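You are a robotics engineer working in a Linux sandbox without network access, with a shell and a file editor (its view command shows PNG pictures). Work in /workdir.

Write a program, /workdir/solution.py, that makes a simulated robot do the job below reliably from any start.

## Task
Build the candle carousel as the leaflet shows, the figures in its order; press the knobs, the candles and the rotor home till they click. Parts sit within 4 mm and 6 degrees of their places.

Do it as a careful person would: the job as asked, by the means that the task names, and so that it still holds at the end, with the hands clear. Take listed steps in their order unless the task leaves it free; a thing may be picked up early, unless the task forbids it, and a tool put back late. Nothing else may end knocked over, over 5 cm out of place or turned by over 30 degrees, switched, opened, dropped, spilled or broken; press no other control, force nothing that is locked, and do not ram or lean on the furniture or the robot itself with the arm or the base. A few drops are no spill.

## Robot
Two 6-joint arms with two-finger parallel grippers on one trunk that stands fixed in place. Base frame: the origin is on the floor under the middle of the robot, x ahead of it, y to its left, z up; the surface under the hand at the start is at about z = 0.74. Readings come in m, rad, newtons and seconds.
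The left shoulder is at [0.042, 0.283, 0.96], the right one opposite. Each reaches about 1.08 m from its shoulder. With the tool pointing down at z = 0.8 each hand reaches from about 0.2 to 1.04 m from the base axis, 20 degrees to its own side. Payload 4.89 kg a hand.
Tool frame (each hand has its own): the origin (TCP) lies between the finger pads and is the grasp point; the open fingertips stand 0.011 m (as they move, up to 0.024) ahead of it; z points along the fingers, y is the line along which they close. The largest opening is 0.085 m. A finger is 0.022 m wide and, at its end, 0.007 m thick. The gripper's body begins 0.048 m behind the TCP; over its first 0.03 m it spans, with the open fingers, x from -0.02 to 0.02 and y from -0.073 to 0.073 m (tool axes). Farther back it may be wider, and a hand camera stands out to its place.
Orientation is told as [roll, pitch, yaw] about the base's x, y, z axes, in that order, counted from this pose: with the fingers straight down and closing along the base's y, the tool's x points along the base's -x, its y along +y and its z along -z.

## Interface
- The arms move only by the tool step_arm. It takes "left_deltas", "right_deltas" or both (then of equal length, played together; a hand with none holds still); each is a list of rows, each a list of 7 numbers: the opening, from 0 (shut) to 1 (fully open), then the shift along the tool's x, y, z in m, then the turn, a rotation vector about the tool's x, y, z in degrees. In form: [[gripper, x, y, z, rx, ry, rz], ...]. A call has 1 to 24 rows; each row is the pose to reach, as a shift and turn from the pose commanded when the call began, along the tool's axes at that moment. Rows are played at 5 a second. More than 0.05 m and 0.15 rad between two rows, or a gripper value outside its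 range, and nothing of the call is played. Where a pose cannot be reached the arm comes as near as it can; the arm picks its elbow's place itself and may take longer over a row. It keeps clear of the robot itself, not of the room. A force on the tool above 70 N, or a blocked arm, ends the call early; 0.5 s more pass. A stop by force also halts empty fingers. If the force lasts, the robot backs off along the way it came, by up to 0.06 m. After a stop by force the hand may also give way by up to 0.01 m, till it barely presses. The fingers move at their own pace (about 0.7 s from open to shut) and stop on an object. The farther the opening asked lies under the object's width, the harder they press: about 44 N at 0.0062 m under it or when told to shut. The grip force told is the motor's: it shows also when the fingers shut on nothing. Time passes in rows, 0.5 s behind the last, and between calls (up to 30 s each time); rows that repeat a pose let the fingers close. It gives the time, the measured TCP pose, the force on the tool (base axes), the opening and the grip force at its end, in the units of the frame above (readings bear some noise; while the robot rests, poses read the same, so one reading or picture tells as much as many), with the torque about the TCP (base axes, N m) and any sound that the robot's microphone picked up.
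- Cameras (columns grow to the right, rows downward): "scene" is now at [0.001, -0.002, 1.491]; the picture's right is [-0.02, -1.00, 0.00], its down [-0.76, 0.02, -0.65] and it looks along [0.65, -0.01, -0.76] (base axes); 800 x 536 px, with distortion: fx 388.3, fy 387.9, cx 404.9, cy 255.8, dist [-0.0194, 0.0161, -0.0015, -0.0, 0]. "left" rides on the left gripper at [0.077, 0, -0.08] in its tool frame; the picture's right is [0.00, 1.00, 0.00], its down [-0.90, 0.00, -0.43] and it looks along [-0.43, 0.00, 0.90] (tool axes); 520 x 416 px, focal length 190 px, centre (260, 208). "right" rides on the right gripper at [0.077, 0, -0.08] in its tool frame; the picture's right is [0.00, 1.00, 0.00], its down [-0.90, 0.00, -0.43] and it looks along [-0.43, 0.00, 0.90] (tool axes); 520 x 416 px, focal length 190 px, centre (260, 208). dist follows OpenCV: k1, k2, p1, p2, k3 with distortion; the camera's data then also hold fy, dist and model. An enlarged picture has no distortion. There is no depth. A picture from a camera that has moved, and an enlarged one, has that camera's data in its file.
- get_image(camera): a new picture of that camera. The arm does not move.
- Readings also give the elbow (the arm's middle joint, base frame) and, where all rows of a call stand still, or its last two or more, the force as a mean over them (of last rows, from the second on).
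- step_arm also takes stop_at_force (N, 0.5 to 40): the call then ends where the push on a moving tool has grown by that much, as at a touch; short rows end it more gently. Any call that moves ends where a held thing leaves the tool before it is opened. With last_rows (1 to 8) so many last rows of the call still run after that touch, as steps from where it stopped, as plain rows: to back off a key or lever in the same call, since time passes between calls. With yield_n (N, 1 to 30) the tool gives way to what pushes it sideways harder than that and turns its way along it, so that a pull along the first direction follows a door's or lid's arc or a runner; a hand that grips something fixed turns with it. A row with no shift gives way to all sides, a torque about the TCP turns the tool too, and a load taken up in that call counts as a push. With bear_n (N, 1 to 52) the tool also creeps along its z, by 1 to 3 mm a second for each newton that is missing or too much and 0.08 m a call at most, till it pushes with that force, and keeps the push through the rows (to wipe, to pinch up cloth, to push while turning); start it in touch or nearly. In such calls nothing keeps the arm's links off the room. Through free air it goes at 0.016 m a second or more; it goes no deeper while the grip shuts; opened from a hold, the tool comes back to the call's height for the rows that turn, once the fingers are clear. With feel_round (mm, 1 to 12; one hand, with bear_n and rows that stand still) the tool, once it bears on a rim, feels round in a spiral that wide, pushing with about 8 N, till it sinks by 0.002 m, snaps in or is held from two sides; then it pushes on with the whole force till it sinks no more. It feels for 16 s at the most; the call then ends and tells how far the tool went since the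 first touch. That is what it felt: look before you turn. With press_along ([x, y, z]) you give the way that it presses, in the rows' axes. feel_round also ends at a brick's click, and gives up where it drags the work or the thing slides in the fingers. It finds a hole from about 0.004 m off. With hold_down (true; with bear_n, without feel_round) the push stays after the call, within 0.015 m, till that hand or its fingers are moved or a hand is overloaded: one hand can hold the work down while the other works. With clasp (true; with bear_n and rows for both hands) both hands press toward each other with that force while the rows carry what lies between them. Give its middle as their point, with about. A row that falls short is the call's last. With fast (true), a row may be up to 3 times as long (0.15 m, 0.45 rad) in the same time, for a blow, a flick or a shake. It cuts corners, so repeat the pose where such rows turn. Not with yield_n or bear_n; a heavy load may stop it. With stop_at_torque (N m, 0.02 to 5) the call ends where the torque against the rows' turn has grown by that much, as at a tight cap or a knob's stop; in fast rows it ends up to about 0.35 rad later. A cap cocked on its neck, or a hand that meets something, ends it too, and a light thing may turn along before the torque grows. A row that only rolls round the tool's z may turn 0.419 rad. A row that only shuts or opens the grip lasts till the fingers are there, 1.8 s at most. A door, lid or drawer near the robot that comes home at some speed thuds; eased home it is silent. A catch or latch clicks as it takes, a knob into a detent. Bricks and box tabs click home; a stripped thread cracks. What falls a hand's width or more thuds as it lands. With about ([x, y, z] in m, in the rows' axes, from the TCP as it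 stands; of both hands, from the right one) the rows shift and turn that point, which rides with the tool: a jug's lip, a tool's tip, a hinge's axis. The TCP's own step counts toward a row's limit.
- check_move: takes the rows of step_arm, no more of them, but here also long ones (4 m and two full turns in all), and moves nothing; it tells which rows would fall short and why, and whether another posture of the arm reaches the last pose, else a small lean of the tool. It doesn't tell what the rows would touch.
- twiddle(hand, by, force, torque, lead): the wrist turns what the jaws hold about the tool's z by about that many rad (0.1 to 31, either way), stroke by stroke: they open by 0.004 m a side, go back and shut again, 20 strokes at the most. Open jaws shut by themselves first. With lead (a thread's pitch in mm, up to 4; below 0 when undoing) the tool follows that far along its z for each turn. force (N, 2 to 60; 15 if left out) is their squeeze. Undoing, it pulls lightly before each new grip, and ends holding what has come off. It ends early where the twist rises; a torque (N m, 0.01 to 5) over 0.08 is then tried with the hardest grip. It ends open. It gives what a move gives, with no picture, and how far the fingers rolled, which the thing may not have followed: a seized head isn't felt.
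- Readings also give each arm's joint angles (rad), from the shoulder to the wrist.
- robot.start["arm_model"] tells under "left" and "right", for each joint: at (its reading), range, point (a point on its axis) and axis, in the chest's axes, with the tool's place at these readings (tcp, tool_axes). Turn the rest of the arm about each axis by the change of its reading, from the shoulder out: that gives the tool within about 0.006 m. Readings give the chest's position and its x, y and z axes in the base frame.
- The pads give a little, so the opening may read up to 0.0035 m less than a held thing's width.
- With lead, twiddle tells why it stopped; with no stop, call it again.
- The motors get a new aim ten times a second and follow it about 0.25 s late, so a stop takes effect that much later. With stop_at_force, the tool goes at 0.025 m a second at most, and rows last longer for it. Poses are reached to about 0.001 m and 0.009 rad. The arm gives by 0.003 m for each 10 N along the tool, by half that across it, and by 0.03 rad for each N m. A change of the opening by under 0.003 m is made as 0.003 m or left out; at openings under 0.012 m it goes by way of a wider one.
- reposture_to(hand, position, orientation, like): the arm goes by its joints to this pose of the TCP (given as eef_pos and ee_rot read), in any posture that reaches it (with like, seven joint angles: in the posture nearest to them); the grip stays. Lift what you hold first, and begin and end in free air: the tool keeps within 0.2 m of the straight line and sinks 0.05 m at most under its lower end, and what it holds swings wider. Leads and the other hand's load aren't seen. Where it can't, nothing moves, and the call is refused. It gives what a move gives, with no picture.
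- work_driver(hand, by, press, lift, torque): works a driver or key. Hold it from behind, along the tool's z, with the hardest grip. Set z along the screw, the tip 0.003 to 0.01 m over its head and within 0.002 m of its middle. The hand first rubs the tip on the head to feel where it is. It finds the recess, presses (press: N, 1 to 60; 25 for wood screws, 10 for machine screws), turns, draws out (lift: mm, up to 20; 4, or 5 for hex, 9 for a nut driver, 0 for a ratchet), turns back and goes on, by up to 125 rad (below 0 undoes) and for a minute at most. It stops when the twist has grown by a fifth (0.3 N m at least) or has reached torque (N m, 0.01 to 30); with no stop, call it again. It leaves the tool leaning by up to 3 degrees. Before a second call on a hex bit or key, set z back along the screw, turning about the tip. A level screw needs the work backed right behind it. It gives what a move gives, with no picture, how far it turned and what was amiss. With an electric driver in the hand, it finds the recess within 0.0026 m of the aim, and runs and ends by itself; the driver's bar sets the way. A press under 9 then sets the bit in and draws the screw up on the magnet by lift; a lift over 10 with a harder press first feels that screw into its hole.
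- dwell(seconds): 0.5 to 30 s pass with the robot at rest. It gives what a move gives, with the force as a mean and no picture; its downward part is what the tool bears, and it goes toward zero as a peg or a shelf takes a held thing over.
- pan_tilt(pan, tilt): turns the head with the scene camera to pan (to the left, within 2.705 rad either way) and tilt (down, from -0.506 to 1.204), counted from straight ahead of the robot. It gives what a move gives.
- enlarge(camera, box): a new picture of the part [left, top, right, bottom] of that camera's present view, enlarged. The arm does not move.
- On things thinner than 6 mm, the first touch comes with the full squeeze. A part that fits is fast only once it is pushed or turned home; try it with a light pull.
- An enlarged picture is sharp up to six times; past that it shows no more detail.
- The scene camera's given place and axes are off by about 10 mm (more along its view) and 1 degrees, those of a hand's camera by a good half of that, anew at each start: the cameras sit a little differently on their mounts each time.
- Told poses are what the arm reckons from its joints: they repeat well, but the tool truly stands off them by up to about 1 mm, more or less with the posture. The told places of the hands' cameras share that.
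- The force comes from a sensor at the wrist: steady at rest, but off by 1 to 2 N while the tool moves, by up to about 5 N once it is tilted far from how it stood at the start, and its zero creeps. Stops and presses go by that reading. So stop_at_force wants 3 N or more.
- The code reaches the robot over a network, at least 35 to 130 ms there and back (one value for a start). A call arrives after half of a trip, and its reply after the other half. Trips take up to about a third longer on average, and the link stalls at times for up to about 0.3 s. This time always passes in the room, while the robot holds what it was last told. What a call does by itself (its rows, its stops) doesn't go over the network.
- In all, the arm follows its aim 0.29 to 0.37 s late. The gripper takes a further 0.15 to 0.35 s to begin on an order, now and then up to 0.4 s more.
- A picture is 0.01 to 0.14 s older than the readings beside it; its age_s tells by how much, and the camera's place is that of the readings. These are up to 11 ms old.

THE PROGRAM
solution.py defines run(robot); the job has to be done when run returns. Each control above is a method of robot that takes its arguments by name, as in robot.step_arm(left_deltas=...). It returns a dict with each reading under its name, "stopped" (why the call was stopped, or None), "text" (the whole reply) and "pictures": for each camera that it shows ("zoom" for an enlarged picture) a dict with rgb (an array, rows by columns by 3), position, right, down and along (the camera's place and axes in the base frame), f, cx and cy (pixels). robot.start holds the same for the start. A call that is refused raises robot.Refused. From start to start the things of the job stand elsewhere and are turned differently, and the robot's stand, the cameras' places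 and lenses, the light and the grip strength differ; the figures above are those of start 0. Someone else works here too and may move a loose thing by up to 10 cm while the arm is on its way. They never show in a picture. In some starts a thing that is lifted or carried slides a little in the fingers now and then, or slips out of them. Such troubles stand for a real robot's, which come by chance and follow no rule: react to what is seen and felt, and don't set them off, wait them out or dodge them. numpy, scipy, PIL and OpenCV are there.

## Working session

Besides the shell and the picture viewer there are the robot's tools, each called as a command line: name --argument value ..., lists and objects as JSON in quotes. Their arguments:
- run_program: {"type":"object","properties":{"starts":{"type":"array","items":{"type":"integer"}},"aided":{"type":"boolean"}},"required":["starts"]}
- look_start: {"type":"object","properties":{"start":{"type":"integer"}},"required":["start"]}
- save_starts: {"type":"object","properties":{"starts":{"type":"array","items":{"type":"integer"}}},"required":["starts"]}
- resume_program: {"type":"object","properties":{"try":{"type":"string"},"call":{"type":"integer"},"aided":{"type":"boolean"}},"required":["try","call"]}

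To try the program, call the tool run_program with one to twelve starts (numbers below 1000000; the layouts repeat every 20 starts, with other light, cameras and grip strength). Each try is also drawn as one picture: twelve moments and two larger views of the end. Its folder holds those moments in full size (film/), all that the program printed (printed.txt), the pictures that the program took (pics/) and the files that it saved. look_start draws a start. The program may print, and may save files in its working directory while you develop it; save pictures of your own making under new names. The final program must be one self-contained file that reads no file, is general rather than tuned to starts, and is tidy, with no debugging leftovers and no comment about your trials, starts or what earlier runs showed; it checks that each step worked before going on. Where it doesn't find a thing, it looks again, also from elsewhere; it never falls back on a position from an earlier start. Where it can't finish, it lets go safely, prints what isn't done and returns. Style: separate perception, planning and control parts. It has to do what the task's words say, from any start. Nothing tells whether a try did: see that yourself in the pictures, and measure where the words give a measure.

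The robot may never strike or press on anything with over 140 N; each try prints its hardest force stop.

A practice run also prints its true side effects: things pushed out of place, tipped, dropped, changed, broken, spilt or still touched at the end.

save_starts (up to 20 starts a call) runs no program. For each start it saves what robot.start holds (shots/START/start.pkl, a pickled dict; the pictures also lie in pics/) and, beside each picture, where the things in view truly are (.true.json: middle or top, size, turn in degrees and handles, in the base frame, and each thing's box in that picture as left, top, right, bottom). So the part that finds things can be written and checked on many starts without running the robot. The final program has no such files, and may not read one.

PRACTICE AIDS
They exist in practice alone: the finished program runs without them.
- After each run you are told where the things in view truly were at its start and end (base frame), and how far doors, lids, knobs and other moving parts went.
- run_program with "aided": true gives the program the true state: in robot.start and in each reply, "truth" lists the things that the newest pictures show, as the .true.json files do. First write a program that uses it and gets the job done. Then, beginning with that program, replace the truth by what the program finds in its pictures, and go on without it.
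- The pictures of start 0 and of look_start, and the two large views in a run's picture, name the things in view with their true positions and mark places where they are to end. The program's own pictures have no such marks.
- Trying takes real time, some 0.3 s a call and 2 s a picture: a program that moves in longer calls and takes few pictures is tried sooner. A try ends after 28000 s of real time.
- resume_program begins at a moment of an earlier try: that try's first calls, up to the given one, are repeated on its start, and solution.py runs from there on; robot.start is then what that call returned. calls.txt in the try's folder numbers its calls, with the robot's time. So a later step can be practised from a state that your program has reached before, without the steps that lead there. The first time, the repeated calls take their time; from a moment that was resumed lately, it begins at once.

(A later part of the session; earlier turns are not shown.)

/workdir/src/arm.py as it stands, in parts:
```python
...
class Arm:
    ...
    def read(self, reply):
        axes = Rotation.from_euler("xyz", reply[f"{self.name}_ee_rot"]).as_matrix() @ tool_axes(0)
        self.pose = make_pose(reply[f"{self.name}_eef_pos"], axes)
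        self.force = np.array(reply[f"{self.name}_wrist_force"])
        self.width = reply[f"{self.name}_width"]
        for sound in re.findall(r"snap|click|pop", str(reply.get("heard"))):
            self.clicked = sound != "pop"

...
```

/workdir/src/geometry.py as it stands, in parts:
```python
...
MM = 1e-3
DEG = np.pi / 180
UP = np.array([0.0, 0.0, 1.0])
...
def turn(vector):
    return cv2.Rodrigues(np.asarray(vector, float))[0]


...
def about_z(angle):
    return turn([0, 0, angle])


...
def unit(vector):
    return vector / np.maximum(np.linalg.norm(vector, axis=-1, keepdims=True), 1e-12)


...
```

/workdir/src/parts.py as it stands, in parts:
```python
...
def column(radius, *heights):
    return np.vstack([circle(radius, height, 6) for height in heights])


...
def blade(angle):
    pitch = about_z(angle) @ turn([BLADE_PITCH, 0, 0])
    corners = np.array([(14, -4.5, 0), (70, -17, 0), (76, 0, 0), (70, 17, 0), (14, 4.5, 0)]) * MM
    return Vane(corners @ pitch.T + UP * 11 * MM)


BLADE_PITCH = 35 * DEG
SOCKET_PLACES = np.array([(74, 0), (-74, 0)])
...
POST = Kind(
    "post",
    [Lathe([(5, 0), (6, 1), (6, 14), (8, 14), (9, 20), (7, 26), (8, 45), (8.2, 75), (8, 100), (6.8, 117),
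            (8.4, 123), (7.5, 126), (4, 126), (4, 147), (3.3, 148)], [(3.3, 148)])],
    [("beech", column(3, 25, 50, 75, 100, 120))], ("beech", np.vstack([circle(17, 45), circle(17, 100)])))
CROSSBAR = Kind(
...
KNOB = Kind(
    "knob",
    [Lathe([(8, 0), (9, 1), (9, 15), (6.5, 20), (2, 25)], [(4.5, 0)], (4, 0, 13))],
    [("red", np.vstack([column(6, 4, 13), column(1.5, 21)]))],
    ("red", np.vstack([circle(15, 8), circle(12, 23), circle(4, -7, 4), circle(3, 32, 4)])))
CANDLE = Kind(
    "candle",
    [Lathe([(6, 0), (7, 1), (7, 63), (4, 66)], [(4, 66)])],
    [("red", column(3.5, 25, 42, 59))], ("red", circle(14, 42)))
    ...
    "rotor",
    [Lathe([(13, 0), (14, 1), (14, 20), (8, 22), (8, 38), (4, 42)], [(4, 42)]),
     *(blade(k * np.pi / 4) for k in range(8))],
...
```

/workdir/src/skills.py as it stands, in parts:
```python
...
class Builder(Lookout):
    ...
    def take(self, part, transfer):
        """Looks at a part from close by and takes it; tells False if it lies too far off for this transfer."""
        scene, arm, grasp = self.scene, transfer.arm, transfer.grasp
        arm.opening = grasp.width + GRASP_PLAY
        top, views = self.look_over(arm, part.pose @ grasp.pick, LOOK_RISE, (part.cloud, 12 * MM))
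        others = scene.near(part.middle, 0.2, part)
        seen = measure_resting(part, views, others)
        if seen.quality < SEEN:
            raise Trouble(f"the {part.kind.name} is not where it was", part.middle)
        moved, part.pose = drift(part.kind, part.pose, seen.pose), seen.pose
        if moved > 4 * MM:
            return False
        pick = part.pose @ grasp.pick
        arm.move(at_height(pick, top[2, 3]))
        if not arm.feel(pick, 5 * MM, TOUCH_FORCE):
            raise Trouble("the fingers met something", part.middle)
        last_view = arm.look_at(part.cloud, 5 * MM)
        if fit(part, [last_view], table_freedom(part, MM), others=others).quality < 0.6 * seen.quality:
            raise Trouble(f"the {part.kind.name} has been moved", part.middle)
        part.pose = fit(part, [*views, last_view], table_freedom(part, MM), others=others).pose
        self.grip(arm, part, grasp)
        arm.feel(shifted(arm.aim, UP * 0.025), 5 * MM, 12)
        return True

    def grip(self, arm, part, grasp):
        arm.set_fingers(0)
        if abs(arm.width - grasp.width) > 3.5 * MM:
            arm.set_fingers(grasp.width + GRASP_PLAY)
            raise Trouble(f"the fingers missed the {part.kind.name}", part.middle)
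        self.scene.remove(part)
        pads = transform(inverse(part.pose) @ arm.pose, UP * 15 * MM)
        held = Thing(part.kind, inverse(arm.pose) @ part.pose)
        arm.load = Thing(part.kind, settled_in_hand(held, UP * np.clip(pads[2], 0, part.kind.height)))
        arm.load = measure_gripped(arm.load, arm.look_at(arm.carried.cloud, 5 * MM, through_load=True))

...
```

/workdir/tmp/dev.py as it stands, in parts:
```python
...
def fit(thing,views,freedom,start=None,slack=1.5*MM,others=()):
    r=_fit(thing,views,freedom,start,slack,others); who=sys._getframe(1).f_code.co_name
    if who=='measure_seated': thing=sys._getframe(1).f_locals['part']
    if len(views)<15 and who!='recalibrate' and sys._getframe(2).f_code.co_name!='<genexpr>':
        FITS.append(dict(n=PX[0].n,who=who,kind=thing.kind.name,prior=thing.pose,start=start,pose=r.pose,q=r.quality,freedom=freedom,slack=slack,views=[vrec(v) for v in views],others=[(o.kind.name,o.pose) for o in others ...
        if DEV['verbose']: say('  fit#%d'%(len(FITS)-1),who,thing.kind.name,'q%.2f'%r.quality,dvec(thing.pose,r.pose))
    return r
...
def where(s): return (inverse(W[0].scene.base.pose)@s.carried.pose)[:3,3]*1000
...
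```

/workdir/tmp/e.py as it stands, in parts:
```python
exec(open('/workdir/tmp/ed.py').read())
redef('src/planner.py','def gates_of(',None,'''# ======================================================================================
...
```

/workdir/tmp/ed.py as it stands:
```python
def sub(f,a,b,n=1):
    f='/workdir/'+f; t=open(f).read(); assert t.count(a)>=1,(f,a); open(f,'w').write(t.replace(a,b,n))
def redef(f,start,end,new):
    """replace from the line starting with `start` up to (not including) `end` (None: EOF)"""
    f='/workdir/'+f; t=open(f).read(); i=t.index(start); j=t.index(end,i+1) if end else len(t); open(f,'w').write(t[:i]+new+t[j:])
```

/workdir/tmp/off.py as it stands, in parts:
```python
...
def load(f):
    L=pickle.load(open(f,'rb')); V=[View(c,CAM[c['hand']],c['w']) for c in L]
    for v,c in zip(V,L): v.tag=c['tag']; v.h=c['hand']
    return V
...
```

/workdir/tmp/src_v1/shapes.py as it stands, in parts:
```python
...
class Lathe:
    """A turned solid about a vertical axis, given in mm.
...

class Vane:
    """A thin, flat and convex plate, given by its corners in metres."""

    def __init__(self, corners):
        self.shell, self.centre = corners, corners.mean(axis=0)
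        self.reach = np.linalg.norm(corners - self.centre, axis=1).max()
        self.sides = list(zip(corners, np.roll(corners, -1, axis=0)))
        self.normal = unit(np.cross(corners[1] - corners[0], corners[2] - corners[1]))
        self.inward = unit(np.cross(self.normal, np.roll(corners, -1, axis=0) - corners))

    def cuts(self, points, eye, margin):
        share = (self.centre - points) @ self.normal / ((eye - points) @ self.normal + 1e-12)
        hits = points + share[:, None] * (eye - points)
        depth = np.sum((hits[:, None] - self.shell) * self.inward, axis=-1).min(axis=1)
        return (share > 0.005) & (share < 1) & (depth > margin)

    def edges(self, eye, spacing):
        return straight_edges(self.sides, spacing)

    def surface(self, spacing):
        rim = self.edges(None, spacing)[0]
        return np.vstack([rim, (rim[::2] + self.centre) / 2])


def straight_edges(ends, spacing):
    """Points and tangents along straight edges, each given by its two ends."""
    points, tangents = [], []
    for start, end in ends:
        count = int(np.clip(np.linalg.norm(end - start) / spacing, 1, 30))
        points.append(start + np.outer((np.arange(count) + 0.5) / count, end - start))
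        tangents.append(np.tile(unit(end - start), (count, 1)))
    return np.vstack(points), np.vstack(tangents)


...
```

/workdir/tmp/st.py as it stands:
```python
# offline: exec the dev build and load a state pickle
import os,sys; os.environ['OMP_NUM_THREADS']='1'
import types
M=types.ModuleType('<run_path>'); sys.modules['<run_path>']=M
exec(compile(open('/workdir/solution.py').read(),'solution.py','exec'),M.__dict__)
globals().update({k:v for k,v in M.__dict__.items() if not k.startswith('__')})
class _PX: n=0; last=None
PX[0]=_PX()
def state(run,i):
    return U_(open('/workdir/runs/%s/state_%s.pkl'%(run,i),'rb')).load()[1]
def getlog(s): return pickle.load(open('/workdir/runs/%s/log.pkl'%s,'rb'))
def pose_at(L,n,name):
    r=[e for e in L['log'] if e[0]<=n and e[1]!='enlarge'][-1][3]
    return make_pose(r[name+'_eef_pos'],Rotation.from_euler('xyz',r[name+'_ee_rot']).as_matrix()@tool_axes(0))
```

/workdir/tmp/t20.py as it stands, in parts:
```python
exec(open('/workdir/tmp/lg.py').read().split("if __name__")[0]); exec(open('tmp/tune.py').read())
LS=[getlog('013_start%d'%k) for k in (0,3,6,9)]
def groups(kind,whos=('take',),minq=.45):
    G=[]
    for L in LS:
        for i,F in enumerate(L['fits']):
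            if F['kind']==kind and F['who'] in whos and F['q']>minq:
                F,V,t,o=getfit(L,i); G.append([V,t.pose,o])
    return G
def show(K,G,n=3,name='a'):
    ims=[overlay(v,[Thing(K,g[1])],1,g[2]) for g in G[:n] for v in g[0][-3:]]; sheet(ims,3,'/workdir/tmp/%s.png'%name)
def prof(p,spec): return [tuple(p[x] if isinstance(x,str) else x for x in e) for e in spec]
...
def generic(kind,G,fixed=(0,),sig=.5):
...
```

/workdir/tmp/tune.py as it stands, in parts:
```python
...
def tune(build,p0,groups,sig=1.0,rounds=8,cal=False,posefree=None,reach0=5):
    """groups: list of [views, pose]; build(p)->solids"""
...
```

```bash
cd /workdir && python - <<'E'
exec(open('tmp/ed.py').read())
redef('src/shapes.py','class Vane:','def straight_edges','''class Vane:
    """A flat and convex plate, given by the corners of its middle plane and its thickness in metres."""

    def __init__(self, corners, thickness):
        self.centre = corners.mean(axis=0)
        self.reach = np.linalg.norm(corners - self.centre, axis=1).max() + thickness
        following = np.roll(corners, -1, axis=0)
        normal = unit(np.cross(corners[1] - corners[0], corners[2] - corners[1]))
        faces = [side * thickness / 2 * normal for side in (-1, 1)]
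        self.shell = np.vstack([corners + face for face in faces])
        self.sides = [ends for face in faces for ends in zip(corners + face, following + face)]
        self.outward = np.vstack([unit(np.cross(following - corners, normal)), normal, -normal])
        self.bounds = (self.shell @ self.outward.T).max(axis=0)

    def cuts(self, points, eye, margin):
        run = (eye - points) @ self.outward.T + 1e-12
        shares = (self.bounds - margin - points @ self.outward.T) / run
        return np.where(run < 0, shares, 0).max(axis=1).clip(0) < np.where(run > 0, shares, 1).min(axis=1).clip(max=1)

    def edges(self, eye, spacing):
        return straight_edges(self.sides, spacing)

    def surface(self, spacing):
        rim = self.edges(None, 1.5 * spacing)[0]
        return np.vstack([rim, (rim[::2] + self.centre) / 2])


''')
sub('src/parts.py','return Vane(corners @ pitch.T + UP * 11 * MM)','return Vane(corners @ pitch.T + UP * 11 * MM, 2 * MM)')
E
cat > tmp/t21.py <<'E'
exec(open('/workdir/tmp/t20.py').read().replace("LS=[getlog('013_start%d'%k) for k in (0,3,6,9)]","LS=[getlog(s) for s in ('021_start9','021_start6','018_start6','018_start9')]"))
if 'rotor' in which:
    G=groups('rotor',('take','measure_resting')); G=[G[0],G[-1]]
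    def build(p):
        def bl(a):
            pitch=about_z(a)@turn([p['pitch']*DEG,0,0]); c=np.array([(p['x0'],-p['w0'],0),(p['x1'],-p['w1'],0),(p['x2'],0,0),(p['x1'],p['w1'],0),(p['x0'],p['w0'],0)])*MM
            return Vane(c@pitch.T+UP*p['zb']*MM,p['t']*MM)
        pr=prof(p,[(13,0),('R',1),('R','z1'),('r1','z2'),('r2','z2'),('r2','z3'),('r3','H')])
        return [Lathe(pr,[pr[3],pr[6]]),*(bl(k*np.pi/4) for k in range(8))]
    p0=dict(pitch=35,x0=13,w0=4.5,x1=70,w1=17,x2=76,zb=11,t=2,R=14,z1=19,r1=11,z2=22,r2=8,z3=38,r3=4.5,H=42)
    K=tune(build,p0,G,sig=2,rounds=12,reach0=8,posefree=[.005,.005,.0003,.003,.003,.05]); show(K,G,2,'a')
for k,n in zip((POST,CANDLE,KNOB),'bcd'):
    if k.name in which: G=groups(k.name,('measure_resting','measure_seated','measure_gripped')); G=G[::max(1,len(G)//14)]; K=generic(k,G); show(K,G[::max(1,len(G)//3)],3,n)
E
python tmp/t21.py rotor post candle knob
```

```text
quality 0.93 pitch=27.75(0.11) x0=13.07(1.96) w0=4.17(0.41) x1=69.82(0.04) w1=15.99(0.02) x2=75.79(0.04) zb=10.85(0.19) t=1.50(0.03) R=13.99(0.05) z1=18.31(0.30) r1=10.69(0.06) z2=27.21(0.22) r2=7.79(0.04) z3=36.82(0.22) r3=4.01(0.05) H=40.80(0.21)
quality 0.82 r0=5.00(0.50) r1=5.51(0.16) z1=1.12(0.43) r2=6.05(0.49) z2=14.00(0.50) r3=7.72(0.07) z3=13.75(0.19) r4=8.88(0.02) z4=19.45(0.14) r5=6.90(0.04) z5=26.34(0.46) r6=8.30(0.02) z6=47.23(0.31) r7=8.14(0.01) z7=75.01(0.49) r8=7.77(0.02) z8=98.39(0.38) r9=6.59(0.03) z9=115.11(0.22) r10=8.36(0.02) z10=123.24(0.11) r11=7.38(0.06) z11=126.22(0.12) r12=3.88(0.01) z12=126.77(0.30) r13=3.94(0.01) z13=147.04(0.08) r14=3.02(0.01) z14=148.14(0.07)
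[(5.0, 0.0), (5.5, 1.1), (6.0, 14.0), (7.7, 14.0), (8.9, 19.4), (6.9, 26.3), (8.3, 47.2), (8.1, 75.0), (7.8, 98.4), (6.6, 115.1), (8.4, 123.2), (7.4, 126.2), (3.9, 126.8), (3.9, 147.0), (3.0, 148.1)]
quality 0.90 r0=6.00(0.50) r1=6.94(0.02) z1=1.14(0.29) r2=6.96(0.01) z2=63.20(0.05) r3=4.00(0.01) z3=66.30(0.05)
[(6.0, 0.0), (6.9, 1.1), (7.0, 63.2), (4.0, 66.3)]
quality 0.89 r0=7.98(0.03) r1=8.96(0.01) z1=1.32(0.04) r2=8.90(0.01) z2=15.03(0.04) r3=6.46(0.02) z3=19.98(0.03) r4=1.95(0.02) z4=25.01(0.03)
[(8.0, 0.0), (9.0, 1.3), (8.9, 15.0), (6.5, 20.0), (2.0, 25.0)]
```

View /workdir/tmp/a.png

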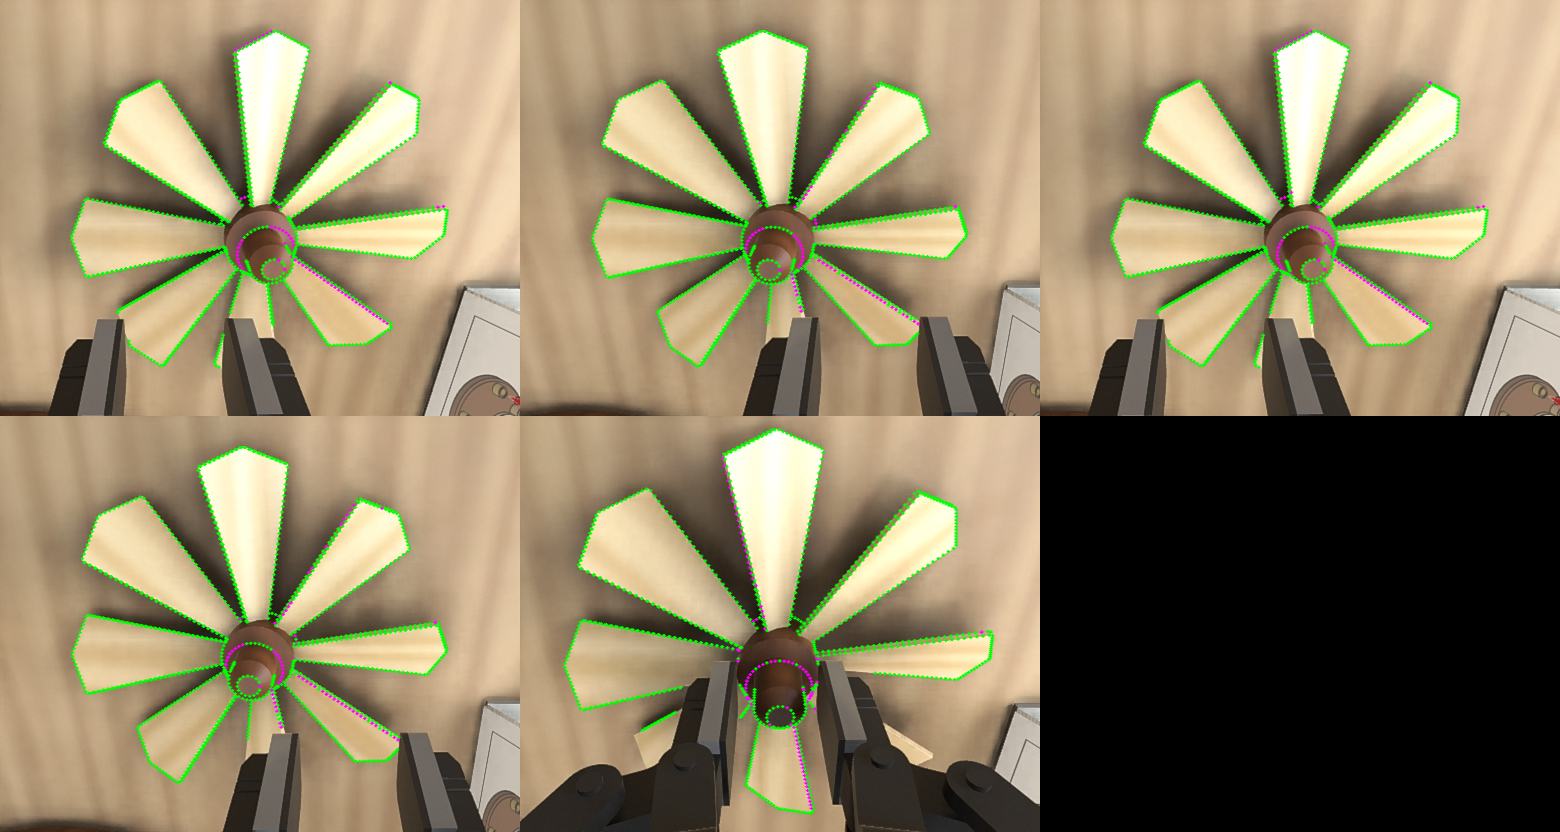

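```bash
cd /workdir && cat tmp/show.py; python - <<'E'
import pickle
L=pickle.load(open('runs/007_start0/log.pkl','rb'))
print(type(L),len(L)); 
try: print([e.get('tag') for e in L if 'rotor' in str(e.get('tag'))])
except Exception as x: print(x, L[0].keys() if hasattr(L[0],'keys') else L[0][:2])
E
```

```text
import sys,pickle,cv2,numpy as np
L=pickle.load(open(sys.argv[1],'rb')); cols=int(sys.argv[2]); sc=float(sys.argv[3]); tags=sys.argv[4:]
ims=[]
for k,c in enumerate(L):
    if c['tag'] in tags or str(k) in tags:
        im=cv2.resize(c['rgb'][...,::-1],None,fx=sc,fy=sc,interpolation=cv2.INTER_AREA).copy(); cv2.putText(im,f"{k} {c['tag']}",(5,18),0,.55,(255,255,0),2); ims.append(im)
while len(ims)%cols: ims.append(ims[0]*0)
cv2.imwrite('tmp/a.png',np.vstack([np.hstack(ims[i:i+cols]) for i in range(0,len(ims),cols)]))
<class 'list'> 61
['rotor_side', 'rotor_top', 'rotor_held', 'rotor_show', 'rotor_under']
```

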